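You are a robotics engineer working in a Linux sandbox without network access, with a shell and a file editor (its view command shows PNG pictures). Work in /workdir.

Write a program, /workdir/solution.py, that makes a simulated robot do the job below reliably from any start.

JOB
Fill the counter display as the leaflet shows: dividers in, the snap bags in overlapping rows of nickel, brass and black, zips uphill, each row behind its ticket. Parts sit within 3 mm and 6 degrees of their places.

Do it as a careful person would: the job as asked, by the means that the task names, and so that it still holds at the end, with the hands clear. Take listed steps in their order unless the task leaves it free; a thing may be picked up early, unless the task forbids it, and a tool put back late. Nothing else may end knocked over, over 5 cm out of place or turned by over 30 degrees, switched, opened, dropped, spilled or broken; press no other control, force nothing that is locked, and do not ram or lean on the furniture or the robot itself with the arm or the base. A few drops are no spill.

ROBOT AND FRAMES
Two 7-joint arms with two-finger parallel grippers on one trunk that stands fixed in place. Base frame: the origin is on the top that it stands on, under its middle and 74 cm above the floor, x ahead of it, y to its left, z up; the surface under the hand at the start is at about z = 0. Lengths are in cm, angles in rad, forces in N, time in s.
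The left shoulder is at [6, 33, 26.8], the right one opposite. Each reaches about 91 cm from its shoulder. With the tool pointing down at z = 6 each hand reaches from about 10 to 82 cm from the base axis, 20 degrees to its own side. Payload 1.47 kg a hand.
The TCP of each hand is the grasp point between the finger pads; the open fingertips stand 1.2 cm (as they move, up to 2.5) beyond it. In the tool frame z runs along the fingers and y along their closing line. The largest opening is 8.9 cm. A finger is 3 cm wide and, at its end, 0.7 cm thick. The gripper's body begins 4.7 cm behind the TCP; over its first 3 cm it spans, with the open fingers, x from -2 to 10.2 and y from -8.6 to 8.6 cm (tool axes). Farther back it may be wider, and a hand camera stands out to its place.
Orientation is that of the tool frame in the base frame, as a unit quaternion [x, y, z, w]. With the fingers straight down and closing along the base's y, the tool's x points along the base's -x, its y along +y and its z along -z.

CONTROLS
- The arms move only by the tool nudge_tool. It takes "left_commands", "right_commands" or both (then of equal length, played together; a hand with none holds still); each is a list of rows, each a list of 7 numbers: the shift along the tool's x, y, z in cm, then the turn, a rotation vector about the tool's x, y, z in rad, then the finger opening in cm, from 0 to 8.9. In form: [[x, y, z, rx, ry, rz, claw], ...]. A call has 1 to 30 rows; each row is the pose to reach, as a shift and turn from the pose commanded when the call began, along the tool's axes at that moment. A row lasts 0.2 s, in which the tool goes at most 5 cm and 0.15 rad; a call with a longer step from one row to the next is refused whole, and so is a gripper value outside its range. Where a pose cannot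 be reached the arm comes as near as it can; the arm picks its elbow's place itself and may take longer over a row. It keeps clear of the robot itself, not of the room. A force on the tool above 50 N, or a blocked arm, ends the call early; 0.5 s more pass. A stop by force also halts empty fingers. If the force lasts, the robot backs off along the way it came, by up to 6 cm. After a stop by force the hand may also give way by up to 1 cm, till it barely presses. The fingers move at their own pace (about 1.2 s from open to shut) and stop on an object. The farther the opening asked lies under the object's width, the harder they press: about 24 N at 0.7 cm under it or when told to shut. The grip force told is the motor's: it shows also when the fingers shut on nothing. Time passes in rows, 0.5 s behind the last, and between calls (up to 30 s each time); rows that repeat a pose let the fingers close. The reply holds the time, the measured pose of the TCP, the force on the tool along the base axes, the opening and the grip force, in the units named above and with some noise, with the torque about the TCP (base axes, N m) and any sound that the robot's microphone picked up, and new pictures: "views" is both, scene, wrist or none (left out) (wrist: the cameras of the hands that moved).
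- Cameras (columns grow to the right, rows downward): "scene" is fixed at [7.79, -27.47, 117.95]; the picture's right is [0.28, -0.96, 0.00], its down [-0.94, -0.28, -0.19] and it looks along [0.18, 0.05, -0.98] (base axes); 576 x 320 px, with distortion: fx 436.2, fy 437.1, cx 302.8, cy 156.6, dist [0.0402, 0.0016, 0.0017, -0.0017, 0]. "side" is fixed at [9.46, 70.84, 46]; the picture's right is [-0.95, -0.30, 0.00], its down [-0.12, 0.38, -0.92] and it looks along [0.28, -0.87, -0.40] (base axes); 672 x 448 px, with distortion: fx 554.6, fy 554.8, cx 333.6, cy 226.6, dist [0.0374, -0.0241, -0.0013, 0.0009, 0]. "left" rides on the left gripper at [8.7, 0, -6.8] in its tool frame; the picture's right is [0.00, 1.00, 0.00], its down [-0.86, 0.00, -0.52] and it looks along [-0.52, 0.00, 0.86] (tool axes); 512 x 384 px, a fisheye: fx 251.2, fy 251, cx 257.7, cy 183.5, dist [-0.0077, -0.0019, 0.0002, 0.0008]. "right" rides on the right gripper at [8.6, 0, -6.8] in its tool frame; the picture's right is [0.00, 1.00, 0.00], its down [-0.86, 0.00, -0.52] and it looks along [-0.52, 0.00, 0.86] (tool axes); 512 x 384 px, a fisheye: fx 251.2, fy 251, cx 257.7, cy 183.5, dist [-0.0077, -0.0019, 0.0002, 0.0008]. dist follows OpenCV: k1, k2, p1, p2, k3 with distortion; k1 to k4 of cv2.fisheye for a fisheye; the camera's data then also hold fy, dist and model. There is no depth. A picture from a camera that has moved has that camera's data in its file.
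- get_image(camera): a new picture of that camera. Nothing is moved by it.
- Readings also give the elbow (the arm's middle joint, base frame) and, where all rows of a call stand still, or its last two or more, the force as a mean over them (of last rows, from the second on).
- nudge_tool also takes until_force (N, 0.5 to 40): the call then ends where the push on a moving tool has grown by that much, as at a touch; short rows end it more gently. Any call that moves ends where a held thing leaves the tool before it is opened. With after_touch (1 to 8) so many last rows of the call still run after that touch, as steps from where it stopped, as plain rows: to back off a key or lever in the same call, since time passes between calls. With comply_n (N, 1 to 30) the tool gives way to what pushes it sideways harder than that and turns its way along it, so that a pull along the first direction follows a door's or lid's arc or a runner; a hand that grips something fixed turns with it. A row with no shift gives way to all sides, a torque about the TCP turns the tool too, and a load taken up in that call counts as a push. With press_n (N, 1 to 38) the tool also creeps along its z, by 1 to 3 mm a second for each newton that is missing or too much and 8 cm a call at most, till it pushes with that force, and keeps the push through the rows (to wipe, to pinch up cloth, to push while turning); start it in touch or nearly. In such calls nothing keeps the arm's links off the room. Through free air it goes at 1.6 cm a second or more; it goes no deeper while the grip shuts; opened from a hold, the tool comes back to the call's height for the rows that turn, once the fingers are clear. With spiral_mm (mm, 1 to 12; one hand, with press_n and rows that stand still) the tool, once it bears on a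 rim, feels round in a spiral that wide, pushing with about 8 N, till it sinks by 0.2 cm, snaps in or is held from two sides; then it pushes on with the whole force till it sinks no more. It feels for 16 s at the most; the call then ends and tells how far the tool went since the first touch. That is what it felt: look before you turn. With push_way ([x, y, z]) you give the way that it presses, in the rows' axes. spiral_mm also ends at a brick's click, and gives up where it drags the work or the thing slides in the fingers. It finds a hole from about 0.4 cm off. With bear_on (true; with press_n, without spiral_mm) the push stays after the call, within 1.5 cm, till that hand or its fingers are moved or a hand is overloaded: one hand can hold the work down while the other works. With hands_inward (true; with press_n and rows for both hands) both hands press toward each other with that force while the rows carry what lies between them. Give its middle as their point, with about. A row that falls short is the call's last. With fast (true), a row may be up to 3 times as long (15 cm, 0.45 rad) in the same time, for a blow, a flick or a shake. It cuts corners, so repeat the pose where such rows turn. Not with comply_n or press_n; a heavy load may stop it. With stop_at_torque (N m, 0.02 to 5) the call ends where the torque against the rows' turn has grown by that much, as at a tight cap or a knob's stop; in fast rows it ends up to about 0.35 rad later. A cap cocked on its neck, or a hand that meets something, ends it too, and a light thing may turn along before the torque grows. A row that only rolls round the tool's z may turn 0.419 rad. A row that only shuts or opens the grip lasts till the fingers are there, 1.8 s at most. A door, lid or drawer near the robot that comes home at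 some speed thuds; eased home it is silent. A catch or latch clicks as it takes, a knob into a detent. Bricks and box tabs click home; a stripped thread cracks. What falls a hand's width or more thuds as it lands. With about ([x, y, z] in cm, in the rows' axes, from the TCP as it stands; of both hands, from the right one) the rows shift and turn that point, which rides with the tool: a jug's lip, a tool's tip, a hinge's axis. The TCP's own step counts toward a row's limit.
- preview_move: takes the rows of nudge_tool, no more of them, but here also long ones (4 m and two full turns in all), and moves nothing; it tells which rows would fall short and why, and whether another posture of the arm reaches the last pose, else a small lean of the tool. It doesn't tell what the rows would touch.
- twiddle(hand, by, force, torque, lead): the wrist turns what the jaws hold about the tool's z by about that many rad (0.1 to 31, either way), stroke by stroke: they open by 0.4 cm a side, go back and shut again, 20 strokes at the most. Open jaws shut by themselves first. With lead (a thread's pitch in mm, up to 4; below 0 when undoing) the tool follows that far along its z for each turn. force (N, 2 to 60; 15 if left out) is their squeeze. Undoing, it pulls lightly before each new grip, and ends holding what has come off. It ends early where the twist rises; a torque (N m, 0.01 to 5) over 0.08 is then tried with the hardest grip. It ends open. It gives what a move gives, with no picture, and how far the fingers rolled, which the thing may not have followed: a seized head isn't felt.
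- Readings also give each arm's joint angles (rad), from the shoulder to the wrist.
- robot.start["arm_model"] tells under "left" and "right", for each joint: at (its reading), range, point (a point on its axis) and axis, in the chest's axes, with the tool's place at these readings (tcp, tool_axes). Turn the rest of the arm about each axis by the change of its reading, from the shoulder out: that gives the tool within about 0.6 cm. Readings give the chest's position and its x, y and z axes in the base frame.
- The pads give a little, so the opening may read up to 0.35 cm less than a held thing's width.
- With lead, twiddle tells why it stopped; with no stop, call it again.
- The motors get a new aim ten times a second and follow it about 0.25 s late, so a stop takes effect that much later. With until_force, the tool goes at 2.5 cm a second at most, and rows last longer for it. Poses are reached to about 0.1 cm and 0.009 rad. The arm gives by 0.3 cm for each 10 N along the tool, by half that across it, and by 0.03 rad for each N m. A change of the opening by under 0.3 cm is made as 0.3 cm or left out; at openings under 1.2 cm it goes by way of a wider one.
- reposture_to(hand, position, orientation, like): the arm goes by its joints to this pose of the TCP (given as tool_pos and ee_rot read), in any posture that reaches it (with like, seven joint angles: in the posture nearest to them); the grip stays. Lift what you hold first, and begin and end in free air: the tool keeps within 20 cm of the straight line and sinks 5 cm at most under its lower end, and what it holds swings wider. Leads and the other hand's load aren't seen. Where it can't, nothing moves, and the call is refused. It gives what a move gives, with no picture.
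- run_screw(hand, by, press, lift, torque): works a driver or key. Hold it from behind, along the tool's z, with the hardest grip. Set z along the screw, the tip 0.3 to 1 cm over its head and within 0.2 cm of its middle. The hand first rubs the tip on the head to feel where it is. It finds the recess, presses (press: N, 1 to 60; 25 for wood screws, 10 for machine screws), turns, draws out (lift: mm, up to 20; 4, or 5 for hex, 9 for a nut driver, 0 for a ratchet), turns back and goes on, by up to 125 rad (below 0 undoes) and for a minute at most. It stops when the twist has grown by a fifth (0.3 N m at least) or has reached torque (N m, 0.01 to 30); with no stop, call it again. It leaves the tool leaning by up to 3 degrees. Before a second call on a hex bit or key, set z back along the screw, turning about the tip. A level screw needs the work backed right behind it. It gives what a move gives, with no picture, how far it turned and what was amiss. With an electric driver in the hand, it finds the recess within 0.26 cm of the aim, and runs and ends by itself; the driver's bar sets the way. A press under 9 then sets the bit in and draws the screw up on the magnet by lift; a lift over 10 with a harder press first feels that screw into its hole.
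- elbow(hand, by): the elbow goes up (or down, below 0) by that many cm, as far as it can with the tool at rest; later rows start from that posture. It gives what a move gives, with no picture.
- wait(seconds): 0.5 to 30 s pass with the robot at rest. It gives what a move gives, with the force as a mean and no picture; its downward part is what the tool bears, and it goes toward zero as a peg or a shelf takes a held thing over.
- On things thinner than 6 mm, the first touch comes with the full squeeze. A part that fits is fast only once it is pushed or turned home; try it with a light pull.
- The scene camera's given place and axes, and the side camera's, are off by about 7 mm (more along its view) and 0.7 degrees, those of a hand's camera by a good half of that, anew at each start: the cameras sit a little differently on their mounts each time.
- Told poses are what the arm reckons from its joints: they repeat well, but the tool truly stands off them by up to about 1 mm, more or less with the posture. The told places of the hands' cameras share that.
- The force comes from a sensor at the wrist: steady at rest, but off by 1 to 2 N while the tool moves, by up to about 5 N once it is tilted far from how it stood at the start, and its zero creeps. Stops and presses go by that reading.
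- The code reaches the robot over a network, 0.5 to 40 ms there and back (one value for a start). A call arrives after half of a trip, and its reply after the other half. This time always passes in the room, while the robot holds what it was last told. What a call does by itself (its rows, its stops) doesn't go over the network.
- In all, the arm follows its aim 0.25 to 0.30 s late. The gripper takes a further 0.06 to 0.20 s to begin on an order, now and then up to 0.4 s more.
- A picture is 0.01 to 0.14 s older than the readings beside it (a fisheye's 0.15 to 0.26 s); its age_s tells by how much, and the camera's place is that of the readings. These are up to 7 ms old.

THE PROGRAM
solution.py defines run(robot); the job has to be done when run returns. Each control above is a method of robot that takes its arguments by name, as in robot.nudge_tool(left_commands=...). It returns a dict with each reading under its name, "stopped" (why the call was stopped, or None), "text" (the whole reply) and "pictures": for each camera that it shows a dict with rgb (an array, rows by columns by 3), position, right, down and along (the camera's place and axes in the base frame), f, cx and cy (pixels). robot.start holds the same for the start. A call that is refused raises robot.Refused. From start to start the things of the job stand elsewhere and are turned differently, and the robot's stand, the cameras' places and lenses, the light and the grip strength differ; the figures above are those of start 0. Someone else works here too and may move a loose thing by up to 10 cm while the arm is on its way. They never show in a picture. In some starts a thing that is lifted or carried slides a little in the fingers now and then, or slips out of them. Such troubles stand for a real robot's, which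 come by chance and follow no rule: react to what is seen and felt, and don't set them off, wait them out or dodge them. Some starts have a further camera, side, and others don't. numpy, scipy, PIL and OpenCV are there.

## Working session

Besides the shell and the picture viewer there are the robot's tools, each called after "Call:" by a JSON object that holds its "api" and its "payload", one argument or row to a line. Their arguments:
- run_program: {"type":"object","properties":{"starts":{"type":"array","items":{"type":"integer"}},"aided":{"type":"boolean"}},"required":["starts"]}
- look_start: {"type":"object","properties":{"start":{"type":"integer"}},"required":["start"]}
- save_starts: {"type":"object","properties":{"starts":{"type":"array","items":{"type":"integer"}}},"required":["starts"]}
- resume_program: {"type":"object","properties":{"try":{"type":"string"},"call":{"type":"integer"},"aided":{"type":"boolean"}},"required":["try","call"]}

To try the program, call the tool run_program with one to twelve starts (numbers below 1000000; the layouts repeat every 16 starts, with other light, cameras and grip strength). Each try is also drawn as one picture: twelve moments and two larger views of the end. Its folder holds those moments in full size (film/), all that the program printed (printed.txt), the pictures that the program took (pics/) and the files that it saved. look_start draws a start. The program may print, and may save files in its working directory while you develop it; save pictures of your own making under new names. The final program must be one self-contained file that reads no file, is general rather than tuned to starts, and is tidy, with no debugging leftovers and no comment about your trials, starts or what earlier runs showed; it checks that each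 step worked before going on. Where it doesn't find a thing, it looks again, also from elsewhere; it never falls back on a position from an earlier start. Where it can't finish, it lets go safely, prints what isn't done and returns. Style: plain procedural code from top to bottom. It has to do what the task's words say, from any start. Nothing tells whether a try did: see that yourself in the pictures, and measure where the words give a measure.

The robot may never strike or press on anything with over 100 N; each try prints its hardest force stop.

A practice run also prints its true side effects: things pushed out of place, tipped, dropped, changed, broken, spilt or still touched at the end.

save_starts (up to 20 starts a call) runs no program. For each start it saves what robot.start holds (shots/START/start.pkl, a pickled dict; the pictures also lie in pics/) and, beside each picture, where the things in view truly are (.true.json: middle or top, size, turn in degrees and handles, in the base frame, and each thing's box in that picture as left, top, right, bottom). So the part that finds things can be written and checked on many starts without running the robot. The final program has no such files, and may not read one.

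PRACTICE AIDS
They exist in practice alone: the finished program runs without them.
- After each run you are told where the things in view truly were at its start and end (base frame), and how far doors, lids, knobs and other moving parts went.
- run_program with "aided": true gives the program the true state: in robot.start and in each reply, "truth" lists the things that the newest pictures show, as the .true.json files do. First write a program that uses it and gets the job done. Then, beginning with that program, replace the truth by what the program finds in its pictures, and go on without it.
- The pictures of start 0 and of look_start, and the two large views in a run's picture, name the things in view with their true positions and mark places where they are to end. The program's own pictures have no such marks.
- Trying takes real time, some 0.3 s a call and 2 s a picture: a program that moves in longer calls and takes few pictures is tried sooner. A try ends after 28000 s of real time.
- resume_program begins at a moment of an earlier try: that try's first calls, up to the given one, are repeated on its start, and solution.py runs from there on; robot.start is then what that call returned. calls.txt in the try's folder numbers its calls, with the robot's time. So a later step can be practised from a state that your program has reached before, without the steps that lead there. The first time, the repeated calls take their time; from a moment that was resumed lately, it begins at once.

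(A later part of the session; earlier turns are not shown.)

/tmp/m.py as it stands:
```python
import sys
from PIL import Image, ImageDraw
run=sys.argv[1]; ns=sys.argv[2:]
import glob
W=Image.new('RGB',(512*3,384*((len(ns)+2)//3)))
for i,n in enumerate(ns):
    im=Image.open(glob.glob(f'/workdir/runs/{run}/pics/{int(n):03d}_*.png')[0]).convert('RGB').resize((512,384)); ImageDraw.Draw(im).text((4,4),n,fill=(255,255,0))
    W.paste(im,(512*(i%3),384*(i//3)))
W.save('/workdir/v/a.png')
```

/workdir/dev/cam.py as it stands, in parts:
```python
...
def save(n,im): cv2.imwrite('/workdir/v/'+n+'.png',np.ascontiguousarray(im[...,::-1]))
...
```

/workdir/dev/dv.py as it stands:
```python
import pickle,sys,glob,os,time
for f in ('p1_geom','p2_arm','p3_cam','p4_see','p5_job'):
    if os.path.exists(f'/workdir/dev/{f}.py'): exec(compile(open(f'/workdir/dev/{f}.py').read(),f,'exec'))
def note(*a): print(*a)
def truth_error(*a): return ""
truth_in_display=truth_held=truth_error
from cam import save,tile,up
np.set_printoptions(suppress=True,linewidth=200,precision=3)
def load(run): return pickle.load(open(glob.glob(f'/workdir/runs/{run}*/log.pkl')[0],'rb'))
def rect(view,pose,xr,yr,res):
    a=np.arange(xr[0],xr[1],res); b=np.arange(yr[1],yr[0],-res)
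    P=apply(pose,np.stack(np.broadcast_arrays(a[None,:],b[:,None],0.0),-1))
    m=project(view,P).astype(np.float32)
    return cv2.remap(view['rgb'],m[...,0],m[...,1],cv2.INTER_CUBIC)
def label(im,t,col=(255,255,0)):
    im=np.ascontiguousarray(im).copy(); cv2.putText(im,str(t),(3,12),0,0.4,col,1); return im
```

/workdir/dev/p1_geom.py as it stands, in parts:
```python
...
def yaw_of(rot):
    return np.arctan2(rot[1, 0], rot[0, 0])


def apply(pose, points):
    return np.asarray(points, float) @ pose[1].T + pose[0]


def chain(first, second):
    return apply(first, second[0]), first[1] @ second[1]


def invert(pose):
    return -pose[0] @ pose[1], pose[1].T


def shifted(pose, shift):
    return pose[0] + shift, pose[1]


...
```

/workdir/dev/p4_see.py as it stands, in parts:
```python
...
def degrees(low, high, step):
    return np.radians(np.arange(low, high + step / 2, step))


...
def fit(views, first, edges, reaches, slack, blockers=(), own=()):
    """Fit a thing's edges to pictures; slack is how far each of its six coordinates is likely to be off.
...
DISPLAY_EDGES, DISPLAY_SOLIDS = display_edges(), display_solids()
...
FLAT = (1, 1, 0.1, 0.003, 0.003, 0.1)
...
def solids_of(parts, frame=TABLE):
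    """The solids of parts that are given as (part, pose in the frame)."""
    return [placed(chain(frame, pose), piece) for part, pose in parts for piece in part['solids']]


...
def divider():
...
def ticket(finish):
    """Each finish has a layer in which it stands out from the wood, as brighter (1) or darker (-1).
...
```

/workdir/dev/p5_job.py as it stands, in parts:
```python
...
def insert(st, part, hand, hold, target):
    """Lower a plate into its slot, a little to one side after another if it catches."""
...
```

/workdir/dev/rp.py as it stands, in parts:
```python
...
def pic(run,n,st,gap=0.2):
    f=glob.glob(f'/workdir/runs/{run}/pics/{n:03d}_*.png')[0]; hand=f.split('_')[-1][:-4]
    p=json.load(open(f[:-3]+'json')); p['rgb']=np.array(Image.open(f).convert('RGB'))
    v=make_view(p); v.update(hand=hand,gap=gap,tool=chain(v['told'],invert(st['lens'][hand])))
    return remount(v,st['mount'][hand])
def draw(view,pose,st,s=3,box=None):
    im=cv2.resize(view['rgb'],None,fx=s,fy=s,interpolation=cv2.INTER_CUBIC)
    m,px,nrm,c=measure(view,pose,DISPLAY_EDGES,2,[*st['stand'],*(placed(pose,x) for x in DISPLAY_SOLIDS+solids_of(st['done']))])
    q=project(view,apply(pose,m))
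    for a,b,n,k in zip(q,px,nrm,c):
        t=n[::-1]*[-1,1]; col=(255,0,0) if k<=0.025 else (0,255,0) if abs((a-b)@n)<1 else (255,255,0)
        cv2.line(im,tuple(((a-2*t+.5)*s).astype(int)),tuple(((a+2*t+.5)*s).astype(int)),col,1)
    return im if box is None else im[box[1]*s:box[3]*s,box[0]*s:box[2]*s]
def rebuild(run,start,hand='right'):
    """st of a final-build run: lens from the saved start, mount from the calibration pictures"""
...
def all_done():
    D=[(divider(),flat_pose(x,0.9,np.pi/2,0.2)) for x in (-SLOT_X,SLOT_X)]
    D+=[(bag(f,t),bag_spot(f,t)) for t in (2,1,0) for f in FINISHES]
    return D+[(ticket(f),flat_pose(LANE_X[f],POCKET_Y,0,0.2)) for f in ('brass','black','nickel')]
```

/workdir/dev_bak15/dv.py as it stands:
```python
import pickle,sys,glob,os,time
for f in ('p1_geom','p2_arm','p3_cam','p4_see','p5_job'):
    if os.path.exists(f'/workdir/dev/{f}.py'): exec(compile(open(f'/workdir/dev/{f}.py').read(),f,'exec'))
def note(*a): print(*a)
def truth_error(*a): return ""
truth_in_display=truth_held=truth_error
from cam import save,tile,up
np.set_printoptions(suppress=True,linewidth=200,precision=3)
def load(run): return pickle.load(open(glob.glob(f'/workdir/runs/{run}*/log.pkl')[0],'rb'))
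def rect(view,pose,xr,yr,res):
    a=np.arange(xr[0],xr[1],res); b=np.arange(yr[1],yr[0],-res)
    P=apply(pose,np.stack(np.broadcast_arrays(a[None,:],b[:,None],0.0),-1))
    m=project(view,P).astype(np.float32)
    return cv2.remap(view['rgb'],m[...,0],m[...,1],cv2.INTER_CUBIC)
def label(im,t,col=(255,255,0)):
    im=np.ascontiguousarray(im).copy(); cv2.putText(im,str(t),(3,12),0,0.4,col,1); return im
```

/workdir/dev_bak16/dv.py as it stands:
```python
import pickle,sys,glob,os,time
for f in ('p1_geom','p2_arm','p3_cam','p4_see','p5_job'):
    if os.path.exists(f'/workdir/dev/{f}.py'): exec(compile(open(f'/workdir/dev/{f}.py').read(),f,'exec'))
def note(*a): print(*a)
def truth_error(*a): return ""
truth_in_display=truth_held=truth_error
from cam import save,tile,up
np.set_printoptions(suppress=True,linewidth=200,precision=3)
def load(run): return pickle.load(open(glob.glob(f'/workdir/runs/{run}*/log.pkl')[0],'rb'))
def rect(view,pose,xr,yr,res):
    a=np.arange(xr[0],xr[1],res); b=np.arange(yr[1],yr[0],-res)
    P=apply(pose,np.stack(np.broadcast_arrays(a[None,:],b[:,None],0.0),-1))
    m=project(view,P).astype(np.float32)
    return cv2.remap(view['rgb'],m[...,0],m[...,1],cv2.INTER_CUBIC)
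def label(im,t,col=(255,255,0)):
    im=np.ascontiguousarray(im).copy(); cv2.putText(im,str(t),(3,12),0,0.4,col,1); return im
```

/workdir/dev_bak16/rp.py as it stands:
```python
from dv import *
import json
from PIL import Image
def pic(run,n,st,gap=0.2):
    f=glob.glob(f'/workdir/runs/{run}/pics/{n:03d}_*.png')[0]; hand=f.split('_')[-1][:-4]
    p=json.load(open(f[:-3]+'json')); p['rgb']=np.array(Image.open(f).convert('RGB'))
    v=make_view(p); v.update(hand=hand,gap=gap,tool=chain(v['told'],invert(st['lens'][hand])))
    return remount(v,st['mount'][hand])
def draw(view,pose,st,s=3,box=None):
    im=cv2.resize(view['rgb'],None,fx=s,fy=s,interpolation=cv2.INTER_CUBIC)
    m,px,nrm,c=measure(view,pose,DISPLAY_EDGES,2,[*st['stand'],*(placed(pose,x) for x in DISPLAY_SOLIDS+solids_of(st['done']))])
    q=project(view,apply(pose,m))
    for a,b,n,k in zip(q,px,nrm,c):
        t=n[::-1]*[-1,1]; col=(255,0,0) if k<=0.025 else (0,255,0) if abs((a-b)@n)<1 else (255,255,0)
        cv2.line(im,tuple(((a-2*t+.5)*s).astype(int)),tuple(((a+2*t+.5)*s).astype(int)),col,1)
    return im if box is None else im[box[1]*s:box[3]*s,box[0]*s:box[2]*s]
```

```bash
cd /workdir; grep -n "def track_display" -A40 dev/p5_job.py dev/p4_see.py; python - <<'E'
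import glob,json,os,numpy as np
for s in (236,240,239):
    print('==',s)
    fs=sorted(glob.glob(f'/workdir/runs/058_start{s}/pics/*.json'),key=lambda f:int(os.path.basename(f).split('_')[0]))
    p=json.load(open(fs[5])); print(list(p.keys()))
    out=[]
    for f in fs:
        p=json.load(open(f)); b=os.path.basename(f)
        pos=p['position']; al=p['along']
        out.append('%s%s(%.0f,%.0f,%.0f)'%(b.split('_')[0],b.split('_')[1][0],*pos))
    print(' '.join(out))
E
```

```text
dev/p5_job.py:178:def track_display(st, view, blockers=(), trust=1.0):
dev/p5_job.py-179-    """Bring the display's pose up to date from a picture. Returns whether the picture showed it."""
dev/p5_job.py-180-    last = level(st['display'])
dev/p5_job.py-181-    fits = [fit_display(st, view, last, reaches, FLAT, blockers) for reaches in ((3, 2), (7, 4, 2))]
dev/p5_job.py-182-    if max(map(sureness, fits)) < 0.95:
dev/p5_job.py-183-        fits += [fit_display(st, view, shifted(last, y * last[1][:, 1]), (7, 4, 2), FLAT, blockers)
dev/p5_job.py-184-                 for y in (-0.5, 0.5, -1, 1)]
dev/p5_job.py-185-    moved = max(map(sureness, fits)) < 0.72 and spot_display(st, view, last[0], blockers)
dev/p5_job.py-186-    if moved:
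dev/p5_job.py-187-        fits.append(fit_display(st, view, level(moved), (4, 2), FLAT, blockers))
dev/p5_job.py-188-    pose, share = max(fits, key=sureness)
dev/p5_job.py-189-    note('  display %.2f %d' % (share, len(fits)), pose[0], np.degrees(yaw_of(pose[1])).round(2))  #dbg
dev/p5_job.py-190-    if share < 0.64:
dev/p5_job.py-191-        return False
dev/p5_job.py-192-    change = pose[0] - st['display'][0]
dev/p5_job.py-193-    st['display'] = shifted(pose, (trust - 1) * change) if np.linalg.norm(change) < 0.3 else pose
dev/p5_job.py-194-    return True
dev/p5_job.py-195-
dev/p5_job.py-196-
dev/p5_job.py-197-def bare(view, pose):
dev/p5_job.py-198-    """What share of the table under and around a bag at this pose is bare in the picture."""
dev/p5_job.py-199-    wood = values_at(view, WOOD, apply(pose, corners(np.r_[-4.5:4.5:10j], np.r_[-4:6:11j], (0.9,))))
dev/p5_job.py-200-    return np.nan_to_num(wood, nan=0.7).mean()
dev/p5_job.py-201-
dev/p5_job.py-202-
dev/p5_job.py-203-# ---------------------------------------------------------------- picking and placing
dev/p5_job.py-204-
dev/p5_job.py-205-def refused(st, hand, pose):
dev/p5_job.py-206-    """Whether the hand has failed to get to such a pose before."""
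dev/p5_job.py-207-    return any(hand == h and np.linalg.norm(pose[0] - p[0]) < 1.5 and np.linalg.norm(rotvec(pose[1].T @ p[1])) < 0.15
dev/p5_job.py-208-               for h, p in st['refused'])
dev/p5_job.py-209-
dev/p5_job.py-210-
dev/p5_job.py-211-def reach_for(st, hand, pose, gap, floor):
dev/p5_job.py-212-    """Postures in which the hand can come straight down to the pose with its camera above the floor's height."""
dev/p5_job.py-213-    if refused(st, hand, pose) or apply(pose, [10.2, 0, -5.9])[2] < floor:
dev/p5_job.py-214-        return []
dev/p5_job.py-215-    return postures(st, hand, [shifted(pose, HOVER * Z), pose], gap)
dev/p5_job.py-216-
dev/p5_job.py-217-
dev/p5_job.py-218-def choose(st, part, source, targets, hands=None):
== 236
['position', 'right', 'down', 'along', 'f', 'cx', 'cy', 'fy', 'dist', 'model', 'age_s']
000l(30,-4,37) 000s(10,-43,114) 000s(29,-155,46) 000r(-2,-73,42) 002s(10,-43,114) 007r(38,-17,43) 010r(41,11,44) 014r(42,-44,44) 017r(41,-25,26) 021r(46,-21,26) 025r(42,-10,26) 028r(32,-15,26) 032r(45,-50,23) 038r(46,-42,20) 048r(30,-13,20) 051r(30,-13,18) 062r(36,-54,25) 065r(41,-60,25) 069r(54,-54,25) 072r(49,-41,25) 076r(45,-50,23) 081r(46,-42,20) 091r(30,-13,20) 094r(30,-13,18) 105r(36,-54,25) 108r(41,-60,25) 111r(54,-54,25) 115r(49,-41,25) 119r(45,-50,23) 124r(46,-42,20) 133r(30,-13,20) 137r(30,-13,18) 155r(41,-50,23) 160r(41,-57,19) 169r(46,-22,20) 172r(46,-22,18) 190r(34,8,20) 197r(28,9,18) 207r(42,-26,17) 214r(43,-26,18) 217r(22,18,20) 222r(16,16,18) 232r(43,-18,17) 239r(43,-18,18) 242r(40,16,20) 248r(50,21,15) 258r(26,-9,21) 265r(26,-9,22) 268r(15,-59,20) 275r(9,-56,19) 284r(48,-26,17) 291r(48,-26,18) 294r(30,-0,20) 300r(24,-1,19) 307r(31,-0,20) 312r(24,-1,19) 322r(49,-18,17) 328r(49,-18,18) 331r(17,3,20) 338r(26,7,15) 347r(32,-9,21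) 354r(32,-9,22) 357r(15,-11,20) 362r(9,-14,20) 372r(53,-27,19) 378r(53,-27,20) 381r(20,-32,20) 384r(15,-11,22) 400r(20,-32,20) 436r(20,-33,20) 463r(20,-33,20) 490r(20,-32,20) 515r(20,-33,20) 540r(20,-32,20) 565r(20,-33,20) 592r(20,-33,20) 609r(23,-26,20) 616r(14,-23,17) 627r(40,-18,22) 633r(40,-18,23) 636r(23,-44,20) 643r(33,-46,15) 652r(38,-9,21) 658r(38,-9,22) 677r(45,-44,18) 682r(34,-49,19) 690r(51,-10,19) 693r(51,-10,15) 708r(45,-36,18) 712r(46,-44,18) 717r(34,-57,19) 725r(52,-1,19) 728r(52,-1,15) 745r(46,-44,18) 749r(24,-52,25) 752r(30,-57,25) 755r(43,-52,25) 758r(38,-38,25) 761r(45,-52,18) 766r(34,-64,19) 774r(51,-18,19) 777r(51,-18,15)
== 240
['position', 'right', 'down', 'along', 'f', 'cx', 'cy', 'fy', 'dist', 'model', 'age_s']
000l(37,-7,33) 000s(-10,-3,78) 000s(57,-119,34) 000r(-2,-73,33) 003s(-10,-3,78) 008r(30,-17,43) 011r(32,9,44) 015r(34,-47,44) 019r(31,-12,26) 023r(21,-18,26) 027r(33,-27,26) 030r(37,-21,26) 035r(50,-47,23) 043r(53,-39,20) 054r(21,-17,20) 057r(21,-17,18) 065r(21,-17,18) 074r(21,-17,18) 082r(21,-17,18) 094r(21,-17,18) 104r(21,-17,18) 116r(21,-17,18) 139r(40,-52,25) 142r(46,-57,25) 145r(59,-51,25) 149r(54,-38,25) 152r(53,-49,23) 156r(55,-43,23) 159r(53,-48,23) 162r(55,-43,23) 168r(56,-41,20) 178r(21,-17,20) 181r(21,-17,18) 202r(47,-64,23) 205r(36,-65,25) 209r(56,-69,25) 213r(51,-55,25) 217r(40,-11,23) 220r(29,-10,25) 224r(44,-20,25) 227r(49,-14,25) 230r(43,-1,25) 234r(41,-5,23) 237r(30,-5,25) 240r(44,-14,25) 243r(50,-9,25) 247r(44,5,25) 251r(47,-64,23) 255r(36,-65,25) 259r(57,-69,25) 262r(51,-55,25) 267r(40,-11,23) 270r(29,-10,25) 273r(44,-20,25) 276r(49,-14,25) 280r(44,-0,25) 283r(41,-5,23) 286r(30,-5,25) 290r(44,-14,25) 293r(50,-9,25) 296r(44,5,25) 299r(29,-21,34) 302r(33,8,34) 306r(27,-6,23) 309r(17,-10,25) 312r(31,-16,25) 315r(36,-10,25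) 318r(31,4,25) 322r(42,-0,23) 325r(33,4,25) 328r(47,-10,25) 331r(52,-4,25) 334r(46,9,25) 338r(32,-48,34) 341r(49,-48,23) 346r(47,-54,20) 356r(38,-22,20) 359r(38,-22,18) 377r(37,10,20) 380r(37,10,20) 386r(33,10,20) 396r(24,-12,19) 402r(24,-12,20) 405r(38,0,20) 410r(32,0,20) 420r(26,-20,19) 426r(26,-20,20) 429r(44,18,20) 433r(43,19,20) 440r(53,22,15) 450r(43,-26,21) 456r(43,-26,22) 460r(21,-0,20) 463r(21,0,20) 469r(17,-1,20) 478r(19,-13,19) 485r(19,-13,20) 488r(27,-41,20) 493r(34,-40,19) 502r(19,-21,17) 509r(19,-21,18) 512r(20,9,20) 516r(20,9,20) 522r(30,11,15) 533r(37,-27,21) 546r(21,8,30) 549r(13,10,22) 553r(26,12,22) 556r(19,9,20) 560r(20,8,20) 566r(30,11,15) 576r(37,-27,21) 583r(37,-27,22) 586r(15,-56,20) 592r(10,-57,20) 601r(13,-14,19) 608r(13,-14,20) 611r(24,19,20) 616r(21,21,21) 625r(16,-22,21) 631r(16,-22,22) 634r(19,-48,20) 641r(14,-47,20) 650r(16,-30,19) 656r(16,-30,20) 675r(50,-44,18) 680r(38,-42,22) 688r(17,-24,23) 691r(17,-24,19) 709r(25,-43,18) 712r(24,-51,18) 718r(35,-57,19) 727r(21,-38,19) 730r(21,-38,15) 747r(24,-46,18) 750r(22,-57,18) 755r(37,-45,17) 763r(13,-3,17) 766r(13,-3,13) 776r(26,-59,25) 779r(31,-64,25) 782r(45,-59,25) 785r(39,-45,25) 788r(48,-54,18) 793r(37,-45,17) 801r(13,-3,17) 804r(13,-3,13) 813r(26,-59,25) 816r(31,-64,25) 819r(45,-58,25) 822r(40,-45,25) 825r(48,-53,18) 830r(37,-45,17) 838r(13,-3,17) 841r(13,-3,13) 849r(26,-59,25) 852r(31,-64,25) 856r(45,-58,25) 859r(40,-45,25) 862r(48,-53,18) 867r(38,-45,17) 875r(13,-3,17) 878r(13,-3,13) 888r(26,-59,25) 891r(32,-64,25) 894r(45,-59,25) 897r(40,-45,25) 901r(48,-54,18) 906r(38,-45,17) 914r(13,-3,17) 917r(13,-3,13) 926r(26,-59,25) 929r(32,-64,25) 932r(45,-59,25) 935r(40,-45,25) 938r(48,-54,18) 943r(38,-45,17) 952r(13,-3,17) 955r(13,-3,13) 963r(26,-59,25) 966r(32,-64,25) 969r(45,-59,25) 972r(40,-45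,25) 975r(48,-54,18) 980r(38,-45,17) 988r(13,-3,17) 991r(13,-3,13)
== 239
['position', 'right', 'down', 'along', 'f', 'cx', 'cy', 'fy', 'dist', 'model', 'age_s']
000l(30,-3,36) 000s(9,-23,114) 000s(22,68,44) 000r(-2,-73,42) 002s(9,-23,114) 007r(37,-18,43) 011r(40,9,44) 014r(41,-47,44) 018r(30,-25,26) 021r(36,-28,26) 025r(44,-21,26) 029r(37,-12,26) 033r(40,-48,23) 039r(41,-39,20) 049r(38,-10,20) 052r(38,-10,18) 072r(44,-48,23) 078r(43,-56,19) 088r(34,-28,20) 091r(34,-28,18) 110r(45,10,20) 114r(45,9,20) 121r(56,11,15) 131r(25,-10,21) 138r(25,-10,22) 142r(26,-2,20) 149r(36,1,15) 159r(33,-7,21) 166r(33,-8,22) 169r(15,3,20) 176r(23,9,15) 184r(14,4,20) 187r(18,-0,20) 194r(26,6,15) 204r(41,-5,21) 211r(41,-6,22) 215r(19,-58,20) 222r(29,-55,15) 232r(27,-15,21) 238r(27,-15,22) 241r(15,16,20) 248r(25,17,15) 258r(35,-13,21) 264r(35,-13,22) 268r(15,3,20) 271r(28,16,20) 277r(19,11,15) 287r(43,-11,21) 293r(43,-11,22) 297r(14,-11,20) 303r(19,-15,18) 313r(32,-37,17) 319r(32,-37,18) 322r(24,-41,20) 329r(34,-41,15) 338r(36,-19,21) 345r(36,-19,22) 348r(15,3,20) 351r(19,-49,20) 356r(19,-49,20) 361r(14,-49,20) 370r(48,-32,19) 377r(48,-32,20) 395r(45,-46,18) 401r(34,-49,19) 409r(48,-30,19) 412r(48,-30,15) 430r(46,-40,18) 433r(46,-48,18) 438r(34,-56,19) 447r(37,-37,25) 450r(42,-43,25) 453r(56,-37,25) 456r(50,-24,25) 467r(39,-34,25) 471r(54,-43,25) 474r(59,-38,25) 477r(53,-24,25) 484l(30,-25,26) 487l(35,-28,26) 490l(44,-21,26) 493l(38,-13,26) 520l(35,-33,14) 523l(35,-32,11) 535r(36,-25,25) 538r(50,-39,25) 542r(55,-33,25) 545r(49,-20,25) 574l(50,-28,22) 577l(50,-29,20) 598r(45,-43,18) 601r(46,-51,18) 606r(34,-64,19) 614r(40,-32,19) 618r(40,-31,15)
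```

```bash
cd /workdir; python /tmp/m.py 058_start240 763 766 801 804 988 991; sed -n '760,800p' runs/058_start240/calls.txt | tr '\n' ';'
```

```text
760 1068.3 s get_image;761 1070.8 s reposture_to;762 1071.8 s wait;763 1071.8 s get_image;764 1076.8 s reposture_to;765 1077.8 s wait;766 1077.8 s get_image;767 1079.3 s nudge_tool;768 1081.2 s reposture_to;769 1081.2 s preview_move;770 1082.2 s wait;771 1082.3 s get_image;772 1086.7 s nudge_tool;773 1088.1 s nudge_tool;774 1089.4 s nudge_tool;775 1090.6 s nudge_tool;776 1093.3 s reposture_to;777 1093.3 s preview_move;778 1094.3 s wait;779 1094.3 s get_image;780 1095.8 s nudge_tool;781 1096.9 s wait;782 1096.9 s get_image;783 1098.5 s nudge_tool;784 1101.3 s reposture_to;785 1105.6 s nudge_tool;786 1107.1 s nudge_tool;787 1108.8 s nudge_tool;788 1113.7 s reposture_to;789 1114.7 s wait;790 1114.8 s get_image;791 1116.4 s reposture_to;792 1117.5 s wait;793 1117.5 s get_image;794 1119.9 s reposture_to;795 1121.0 s wait;796 1121.0 s get_image;797 1123.5 s reposture_to;798 1124.5 s wait;799 1124.5 s get_image;800 1129.0 s reposture_to;
```

View /workdir/v/a.png

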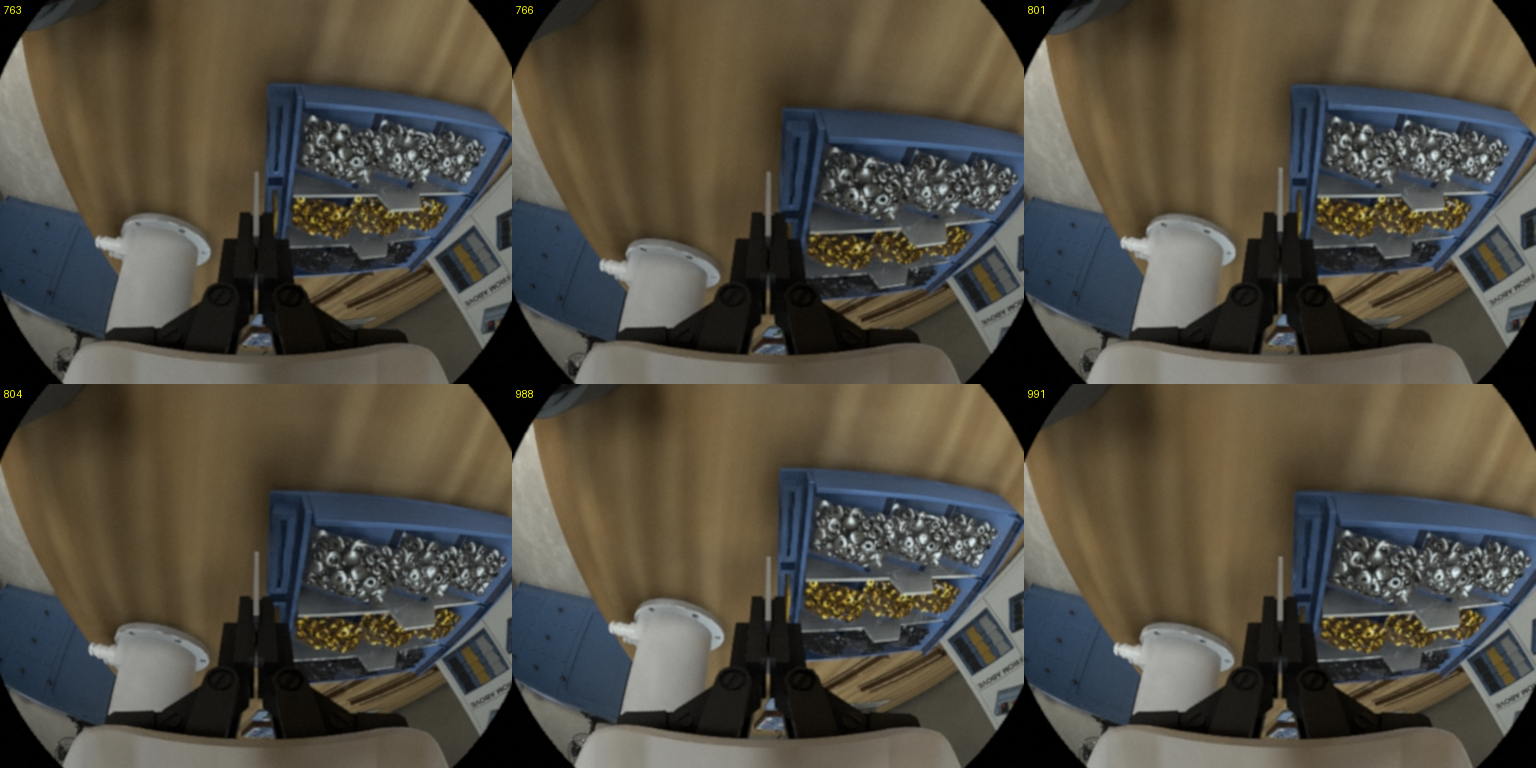

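```bash
cat > /tmp/r240.py <<'E'
import sys; sys.path.insert(0,'/workdir/dev')
from rp import *
import dv
run='058_start240'
st,ns=rebuild(run,240); print(st['display'][0],np.degrees(yaw_of(st['display'][1])),st['mount']['right'])
st['done']=all_done()[:13]; part=ticket('nickel'); D=st['display']; ims=[]
for n in (763,766,801,804,838,841,988,991):
    v=pic(run,n,st,0.2)
    hold=min((invert(g) for _,g in part['grips']),key=lambda h:abs(chain(v['tool'],h)[1][2,0]))
    B=solids_of([(part,hold)],v['tool'])
    print(n,apply(invert(D),v['tool'][0]))
    for y,r in ((0,(3,2)),(0,(7,4,2))):
        p,s,c=fit([v],shifted(D,y*D[1][:,1]),DISPLAY_EDGES,r,FLAT,[*st['stand'],*B],DISPLAY_SOLIDS+solids_of(st['done']))
        print('   ',y,r,chain(invert(D),p)[0].round(2),round(s,2),c)
E
cd /workdir; python /tmp/r240.py; python /tmp/m.py 058_start236 51 62 94 105 137 155
```

```text
[ 28.72  -19.702   0.   ] -80.04222087669001 [ 0.09   0.186 -0.123  0.004  0.    -0.   ]
763 [ -9.353 -12.295  12.504]
    0 (3, 2) [ 0.   -0.08  0.15] 0.84 26
    0 (7, 4, 2) [ 0.01 -0.08  0.14] 0.81 25
766 [ -9.493 -12.343   9.025]
    0 (3, 2) [-0.07 -0.2   0.28] 0.73 11
    0 (7, 4, 2) [ 0.01 -0.11  0.3 ] 0.77 10
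801 [ -9.496 -12.29   12.532]
    0 (3, 2) [-0.02 -0.07  0.13] 0.9 28
    0 (7, 4, 2) [-0.02 -0.07  0.13] 0.94 29
804 [ -9.488 -12.311   9.055]
    0 (3, 2) [-0.07 -0.02  0.26] 0.71 10
    0 (7, 4, 2) [-0.06 -0.04  0.26] 0.69 9
838 [ -9.542 -12.344  12.476]
    0 (3, 2) [ 0.07 -0.1   0.11] 0.94 29
    0 (7, 4, 2) [ 0.07 -0.1   0.11] 0.9 28
841 [ -9.49  -12.383   8.981]
    0 (3, 2) [-0.08 -0.27  0.26] 0.73 11
    0 (7, 4, 2) [ 0.07 -0.17  0.28] 0.77 10
988 [ -9.461 -12.353  12.51 ]
    0 (3, 2) [ 0.   -0.09  0.13] 0.94 29
    0 (7, 4, 2) [ 0.   -0.09  0.13] 0.94 29
991 [ -9.494 -12.321   9.059]
    0 (3, 2) [ 0.25 -0.29  0.29] 0.77 10
    0 (7, 4, 2) [ 0.21 -0.25  0.29] 0.77 10
```

View /workdir/v/a.png

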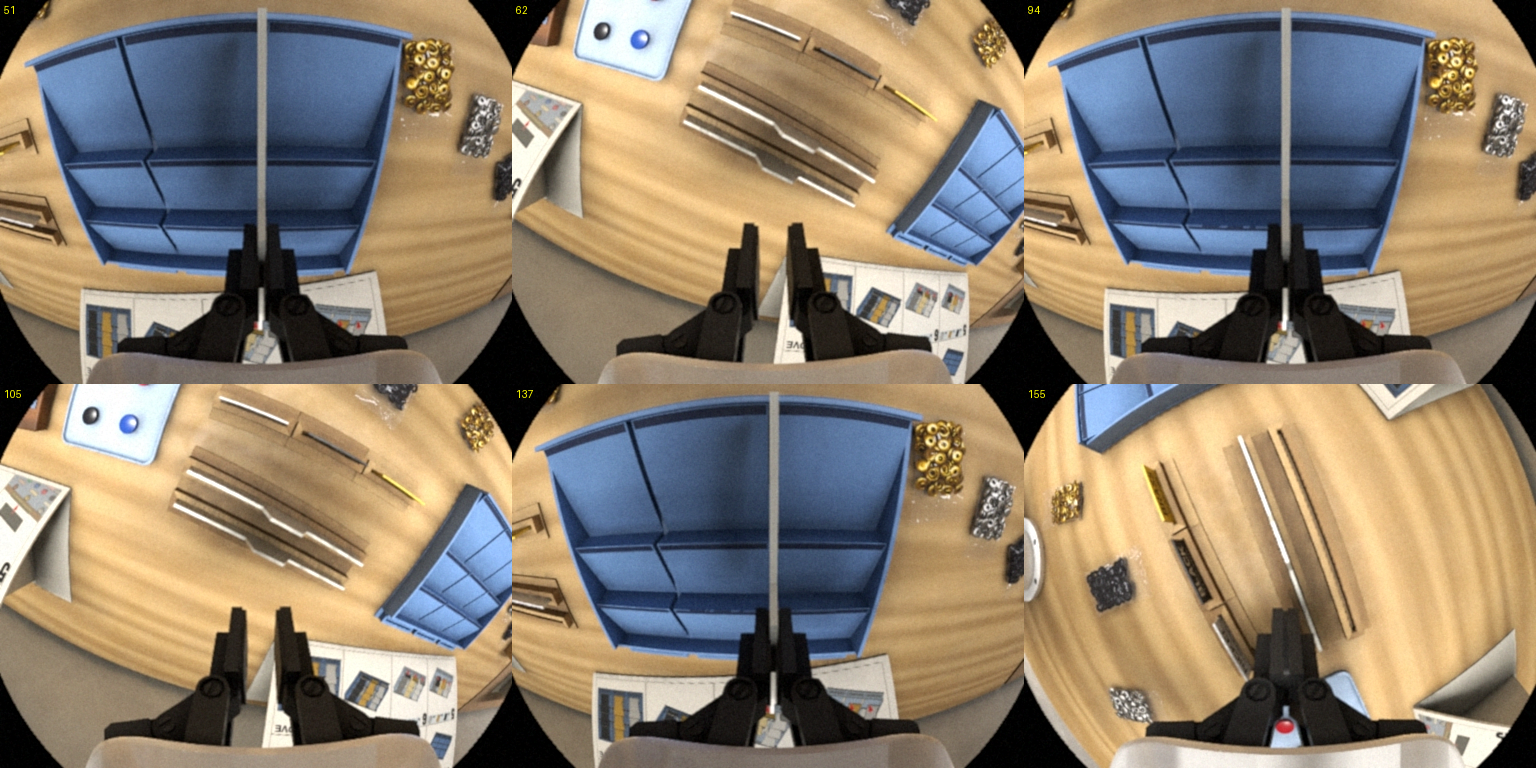

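```bash
cat > /tmp/r236.py <<'E'
import sys; sys.path.insert(0,'/workdir/dev')
from rp import *
import dv
run='058_start236'
st,ns=rebuild(run,236); print(st['display'][0],np.degrees(yaw_of(st['display'][1])),st['mount']['right'])
st['done']=[]; part=divider(); D=st['display']; ims=[]
for n in (48,51,91,94,133,137):
    v=pic(run,n,st,0.2)
    hold=min((invert(g) for _,g in part['grips']),key=lambda h:abs(chain(v['tool'],h)[1][2,0]))
    B=solids_of([(part,hold)],v['tool'])
    print(n,apply(invert(D),v['tool'][0]))
    for y,r in ((0,(3,2)),(0,(7,4,2))):
        p,s,c=fit([v],shifted(D,y*D[1][:,1]),DISPLAY_EDGES,r,FLAT,[*st['stand'],*B],DISPLAY_SOLIDS+solids_of(st['done']))
        print('   ',y,r,chain(invert(D),p)[0].round(2),round(s,2),c)
    if n in(48,51): ims.append(draw(v,D,st,2,(0,0,512,300)))
Image.fromarray(np.vstack(ims)).save('/workdir/v/b.png')
E
cd /workdir; python /tmp/r236.py; sed -n '30,75p' runs/058_start236/calls.txt | tr '\n' ';'; python /tmp/m.py 058_start236 378 381 384 400 436 609
```

```text
[ 38.848 -17.626   0.   ] 87.21533091499231 [-0.158 -0.345 -0.456  0.008  0.001  0.001]
48 [ 4.035  0.102 12.991]
    0 (3, 2) [-0.03 -0.05  0.03] 1.0 92
    0 (7, 4, 2) [-0.03 -0.05  0.03] 1.0 92
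51 [ 3.95   0.017 10.832]
    0 (3, 2) [-0.02 -0.07  0.06] 1.0 77
    0 (7, 4, 2) [-0.02 -0.07  0.06] 1.0 77
91 [ 4.07   0.123 12.974]
    0 (3, 2) [-0.04 -0.03  0.03] 0.98 91
    0 (7, 4, 2) [-0.04 -0.03  0.03] 0.98 91
94 [ 4.04  -0.028 10.812]
    0 (3, 2) [-0.03 -0.06  0.04] 1.0 81
    0 (7, 4, 2) [-0.03 -0.06  0.04] 1.0 81
133 [ 3.988  0.096 12.972]
    0 (3, 2) [-0.02 -0.06  0.03] 1.0 91
    0 (7, 4, 2) [-0.02 -0.06  0.03] 1.0 91
137 [ 4.071 -0.04  10.802]
    0 (3, 2) [-0.04 -0.06  0.04] 1.0 80
    0 (7, 4, 2) [-0.04 -0.06  0.04] 1.0 80
30 41.2 s preview_move;31 42.2 s wait;32 42.3 s get_image;33 46.7 s nudge_tool;34 48.1 s nudge_tool;35 49.4 s nudge_tool;36 50.7 s nudge_tool;37 52.7 s reposture_to;38 52.7 s preview_move;39 53.7 s wait;40 53.7 s get_image;41 54.8 s nudge_tool;42 55.8 s wait;43 55.8 s get_image;44 56.9 s nudge_tool;45 58.7 s reposture_to;46 63.1 s nudge_tool;47 64.2 s nudge_tool;48 66.8 s nudge_tool;49 72.2 s reposture_to;50 73.2 s wait;51 73.2 s get_image;52 74.9 s reposture_to;53 75.9 s wait;54 75.9 s get_image;55 78.4 s reposture_to;56 79.4 s wait;57 79.4 s get_image;58 81.9 s reposture_to;59 82.9 s wait;60 82.9 s get_image;61 88.0 s reposture_to;62 89.0 s wait;63 89.0 s get_image;64 90.6 s nudge_tool;65 91.9 s reposture_to;66 91.9 s preview_move;67 92.9 s wait;68 93.0 s get_image;69 97.4 s nudge_tool;70 98.5 s nudge_tool;71 99.7 s nudge_tool;72 100.9 s nudge_tool;73 102.7 s reposture_to;74 102.7 s preview_move;75 103.7 s wait;
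```

View /workdir/v/b.png

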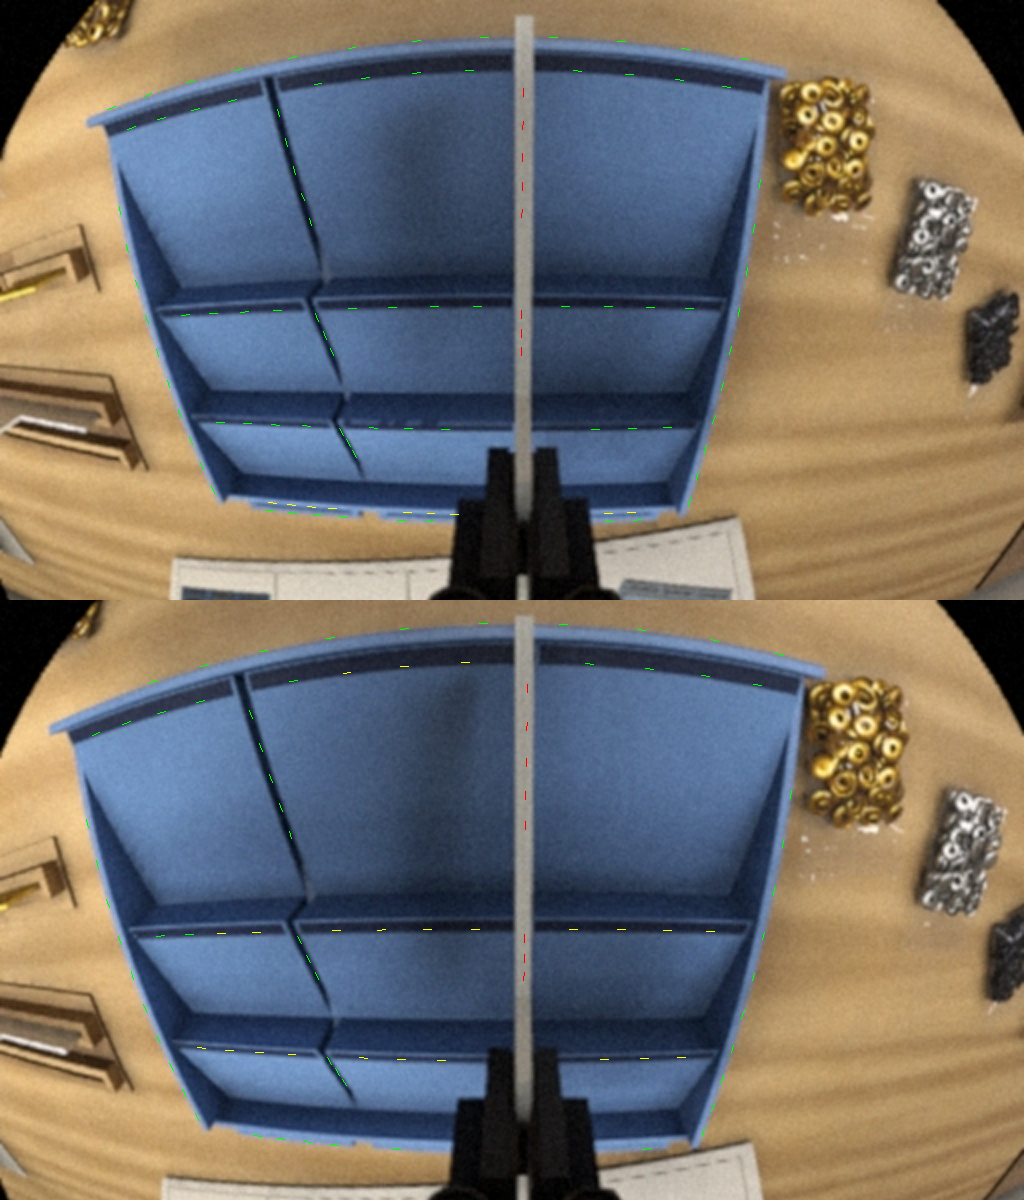

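View /workdir/v/a.png

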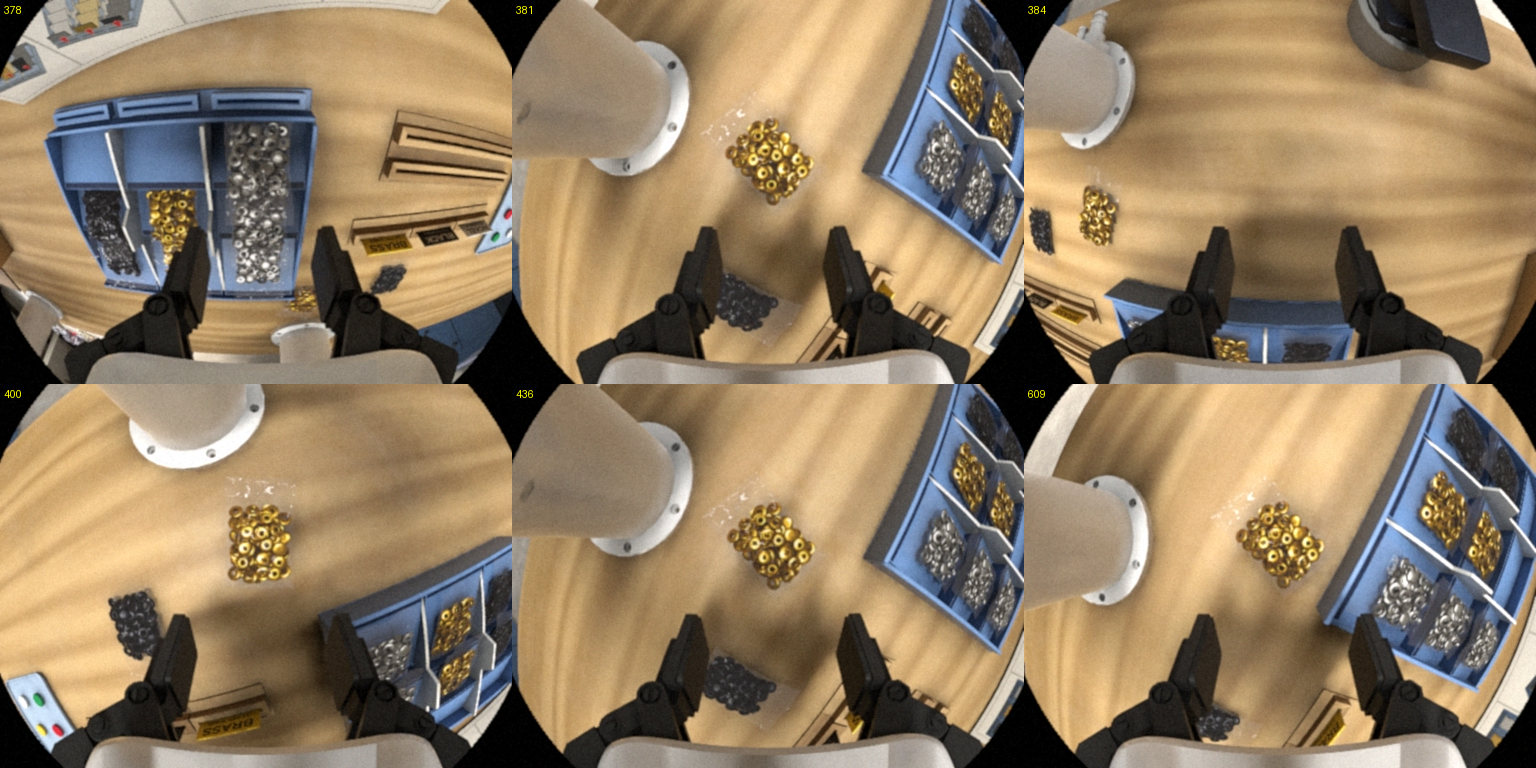

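```bash
cd /workdir; grep -n "def held_pose" -A45 dev/p*.py; grep -n "def pick" -A50 dev/p5_job.py; grep -n "def lower" -A25 dev/p2_arm.py;  grep -n "def slide" -A32 dev/p2_arm.py
```

```text
dev/p5_job.py:284:def held_pose(part, view, hold):
dev/p5_job.py-285-    """A plate's pose in the hand as the picture shows it, or None; it may have slid down."""
dev/p5_job.py-286-    expected = chain(view['tool'], hold)
dev/p5_job.py-287-    for sag in (2.0, 0.02):
dev/p5_job.py-288-        pose, share, _ = fit([view], expected, part['held edges'], (9, 5, 3, 2), (0.4, 0.1, sag, 0.003, 0.003, 0.02))
dev/p5_job.py-289-        if -1.8 < pose[0][2] - expected[0][2] < -0.4:
dev/p5_job.py-290-            break
dev/p5_job.py-291-    note('  held %.2f %d' % (share, _), chain(invert(expected), pose)[0], np.degrees(rotvec(chain(invert(expected), pose)[1])), view['gap'], 'TRUE', truth_held(part, expected))  #dbg
dev/p5_job.py-292-    note('  end', measure(view, pose, DIVIDER_ENDS, 2, ())[3]) if part['kind'] == 'divider' else 0  #dbg
dev/p5_job.py-293-    if part['kind'] == 'divider' and part['failures'] < 2:
dev/p5_job.py-294-        if share < 0.45 or (measure(view, pose, DIVIDER_ENDS, 2, ())[3] < 0.06).any():
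dev/p5_job.py-295-            raise Setback("the divider doesn't sit straight in the fingers")
dev/p5_job.py-296-    return chain(invert(view['tool']), pose) if share >= 0.6 else None
dev/p5_job.py-297-
dev/p5_job.py-298-
dev/p5_job.py-299-def grasp(st, part, hand):
dev/p5_job.py-300-    """Shut the fingers. Returns whether they hold something as thick as the part."""
dev/p5_job.py-301-    return part['widths'][0] < set_gap(st, hand, part['shut']) < part['widths'][1]
dev/p5_job.py-302-
dev/p5_job.py-303-
dev/p5_job.py-304-def take_up(st, part, hand, points, back):
dev/p5_job.py-305-    """Take note of the load in a hand, and of the tool's pose at which it can be put back."""
dev/p5_job.py-306-    gap = gap_now(st, hand)
dev/p5_job.py-307-    st['load'], st['dropped'] = {**part, 'from': back, 'points': points, 'least gap': gap - min(0.3, gap / 2)}, None
dev/p5_job.py-308-
dev/p5_job.py-309-
dev/p5_job.py-310-def lift(st, hand):
dev/p5_job.py-311-    here = st['aim'][hand]
dev/p5_job.py-312-    slide(st, hand, shifted(here, 1.5 * Z), 0.5)
dev/p5_job.py-313-    rise(st, hand, here[0][2] + HOVER + 0.5)
dev/p5_job.py-314-
dev/p5_job.py-315-
dev/p5_job.py-316-def pick(st, part, source, plan):
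dev/p5_job.py-317-    """Grasp and lift a part, every other time with the fingers less wide. Returns its pose in the hand."""
dev/p5_job.py-318-    hand, grip, options, _ = plan
dev/p5_job.py-319-    opening = part['open'][part['failures'] % 2]
dev/p5_job.py-320-    take_over(st, hand)
dev/p5_job.py-321-    set_gap(st, hand, opening)
dev/p5_job.py-322-    approach(st, hand, chain(source, grip), options)
dev/p5_job.py-323-    seen = refine(part, snap(st, hand), source, 'top edges')
dev/p5_job.py-324-    if seen and apart(seen[0], source[0]) < 0.85:
dev/p5_job.py-325-        shift, rot = chain(invert(source), seen if hand in st['calibrated'] else source)
dev/p5_job.py-326-        source = chain(source, (shift * part['seen from above'], rot if part['kind'] == 'divider' else np.eye(3)))
dev/p5_job.py-327-    elif part['failures'] < 2:
dev/p5_job.py-328-        raise Setback(f"the {part['name']} is no longer where it was")
dev/p5_job.py-329-    at, hold = chain(source, grip), invert(grip)
316:def pick(st, part, source, plan):
317-    """Grasp and lift a part, every other time with the fingers less wide. Returns its pose in the hand."""
318-    hand, grip, options, _ = plan
319-    opening = part['open'][part['failures'] % 2]
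320-    take_over(st, hand)
321-    set_gap(st, hand, opening)
322-    approach(st, hand, chain(source, grip), options)
323-    seen = refine(part, snap(st, hand), source, 'top edges')
324-    if seen and apart(seen[0], source[0]) < 0.85:
325-        shift, rot = chain(invert(source), seen if hand in st['calibrated'] else source)
326-        source = chain(source, (shift * part['seen from above'], rot if part['kind'] == 'divider' else np.eye(3)))
327-    elif part['failures'] < 2:
328-        raise Setback(f"the {part['name']} is no longer where it was")
329-    at, hold = chain(source, grip), invert(grip)
330-    if source[1][2, 2] < 0.99:
331-        lower(st, hand, shifted(at, 3 * source[1][:, 2]), 5)
332-    if lower(st, hand, at, 5) > 0.6 + source[0][2] / 5 or not grasp(st, part, hand):
333-        note('  missed', gap_now(st, hand))  #dbg
334-        let_go(st, hand, opening)
335-        raise Setback(f"the fingers missed the {part['name']}")
336-    note('  gripped', gap_now(st, hand), st['now'][hand + '_grip_force'], st['now'][hand + '_contact_force'])  #dbg
337-    st['emptied'].append((part, source))
338-    take_up(st, part, hand, apply(hold, part['points']), at)
339-    lift(st, hand)
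340-    return hold
341-
342-
343-def hover(st, part, hand, hold, target, heights=()):
344-    """Picture a part over its target, also from the lower heights. Returns the tool's pose at the target."""
345-    heights, seen, at = list(heights), hold, chain(chain(st['display'], target), invert(hold))
346-    for round_number in range(len(heights) + 4):
347-        over, here = shifted(at, st['display'][1] @ [0, part['aside'], 0]), st['aim'][hand]
348-        if clearance(apply(over, hand_points(0.0)), st['stand']) < 0.5:
349-            over = at
350-        if apart(over[0], here[0]) > 1.8 or np.linalg.norm(rotvec(at[1].T @ here[1])) > 0.1:
351-            rise(st, hand, at[0][2] + HOVER)
352-            approach(st, hand, at, reach_for(st, hand, at, part['release'], 0), over[0] - at[0])
353-        elif heights:
354-            slide(st, hand, shifted(over, heights.pop(0) * Z), 1.5)
355-        elif round_number:
356-            return at
357-        view = snap(st, hand)
358-        seen = (part['kind'] != 'bag' and held_pose(part, view, hold)) or seen
359-        if not track_display(st, view, solids_of([(part, seen)], view['tool']), 0.5 if part['kind'] == 'bag' else 1.0):
360-            raise Setback('the display is out of sight')
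361-        seat = apply(st['display'], target[0]), level(st['display'])[1] @ target[1]
362-        at = chain(seat, invert(seen))
363-    raise Setback('the display keeps moving')
364-
365-
366-def touching(pose, height):
186:def slide(st, hand, pose, step=3.0, **guard):
187-    """Move the tool straight to the pose. Returns whether it got there without a stop."""
188-    while True:
189-        rows, last = rows_to(st, hand, pose, step)
190-        aim = chain(st['aim'][hand], (np.array(rows[-1][:3]), rotmat(np.array(rows[-1][3:6]))))
191-        arrived = settle(st, hand, st['robot'].nudge_tool(**{hand + '_commands': rows}, **guard), aim)
192-        if last or not arrived:
193-            return arrived
194-
195-
196-def can_slide(st, hand, pose):
197-    rows = rows_to(st, hand, pose, 1.5)[0]
198-    return 'fall short' not in st['robot'].preview_move(**{hand + '_commands': rows})['text']
199-
200-
201-def set_gap(st, hand, gap):
202-    """Open or shut the fingers. Returns the opening that they reach."""
203-    if gap != st['gap'][hand]:
204-        st['gap'][hand] = float(gap)
205-        st['now'] = st['robot'].nudge_tool(**{hand + '_commands': [[0, 0, 0, 0, 0, 0, float(gap)]]})
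206-    return gap_now(st, hand)
207-
208-
209-def route(st, hand, goal, points):
210-    """Postures that lead clear of everything from where the arm is to the goal, or None."""
211-    start, limits = joints_now(st, hand), st['arms'][hand]['range']
212-    ends = margins(st, hand, np.array([start, goal]), points).min(0)
213-    floor = CARRY_FLOOR if st['surveyed'] else HIGH - 5
214-    least = np.minimum(ends - 0.2, [floor] + [2.0] * (len(ends) - 1))
215-
216-    def clear(a, b):
217-        return (margins(st, hand, np.linspace(a, b, 4 + int(9 * np.abs(a - b).max())), points) > least).all()
218-
```

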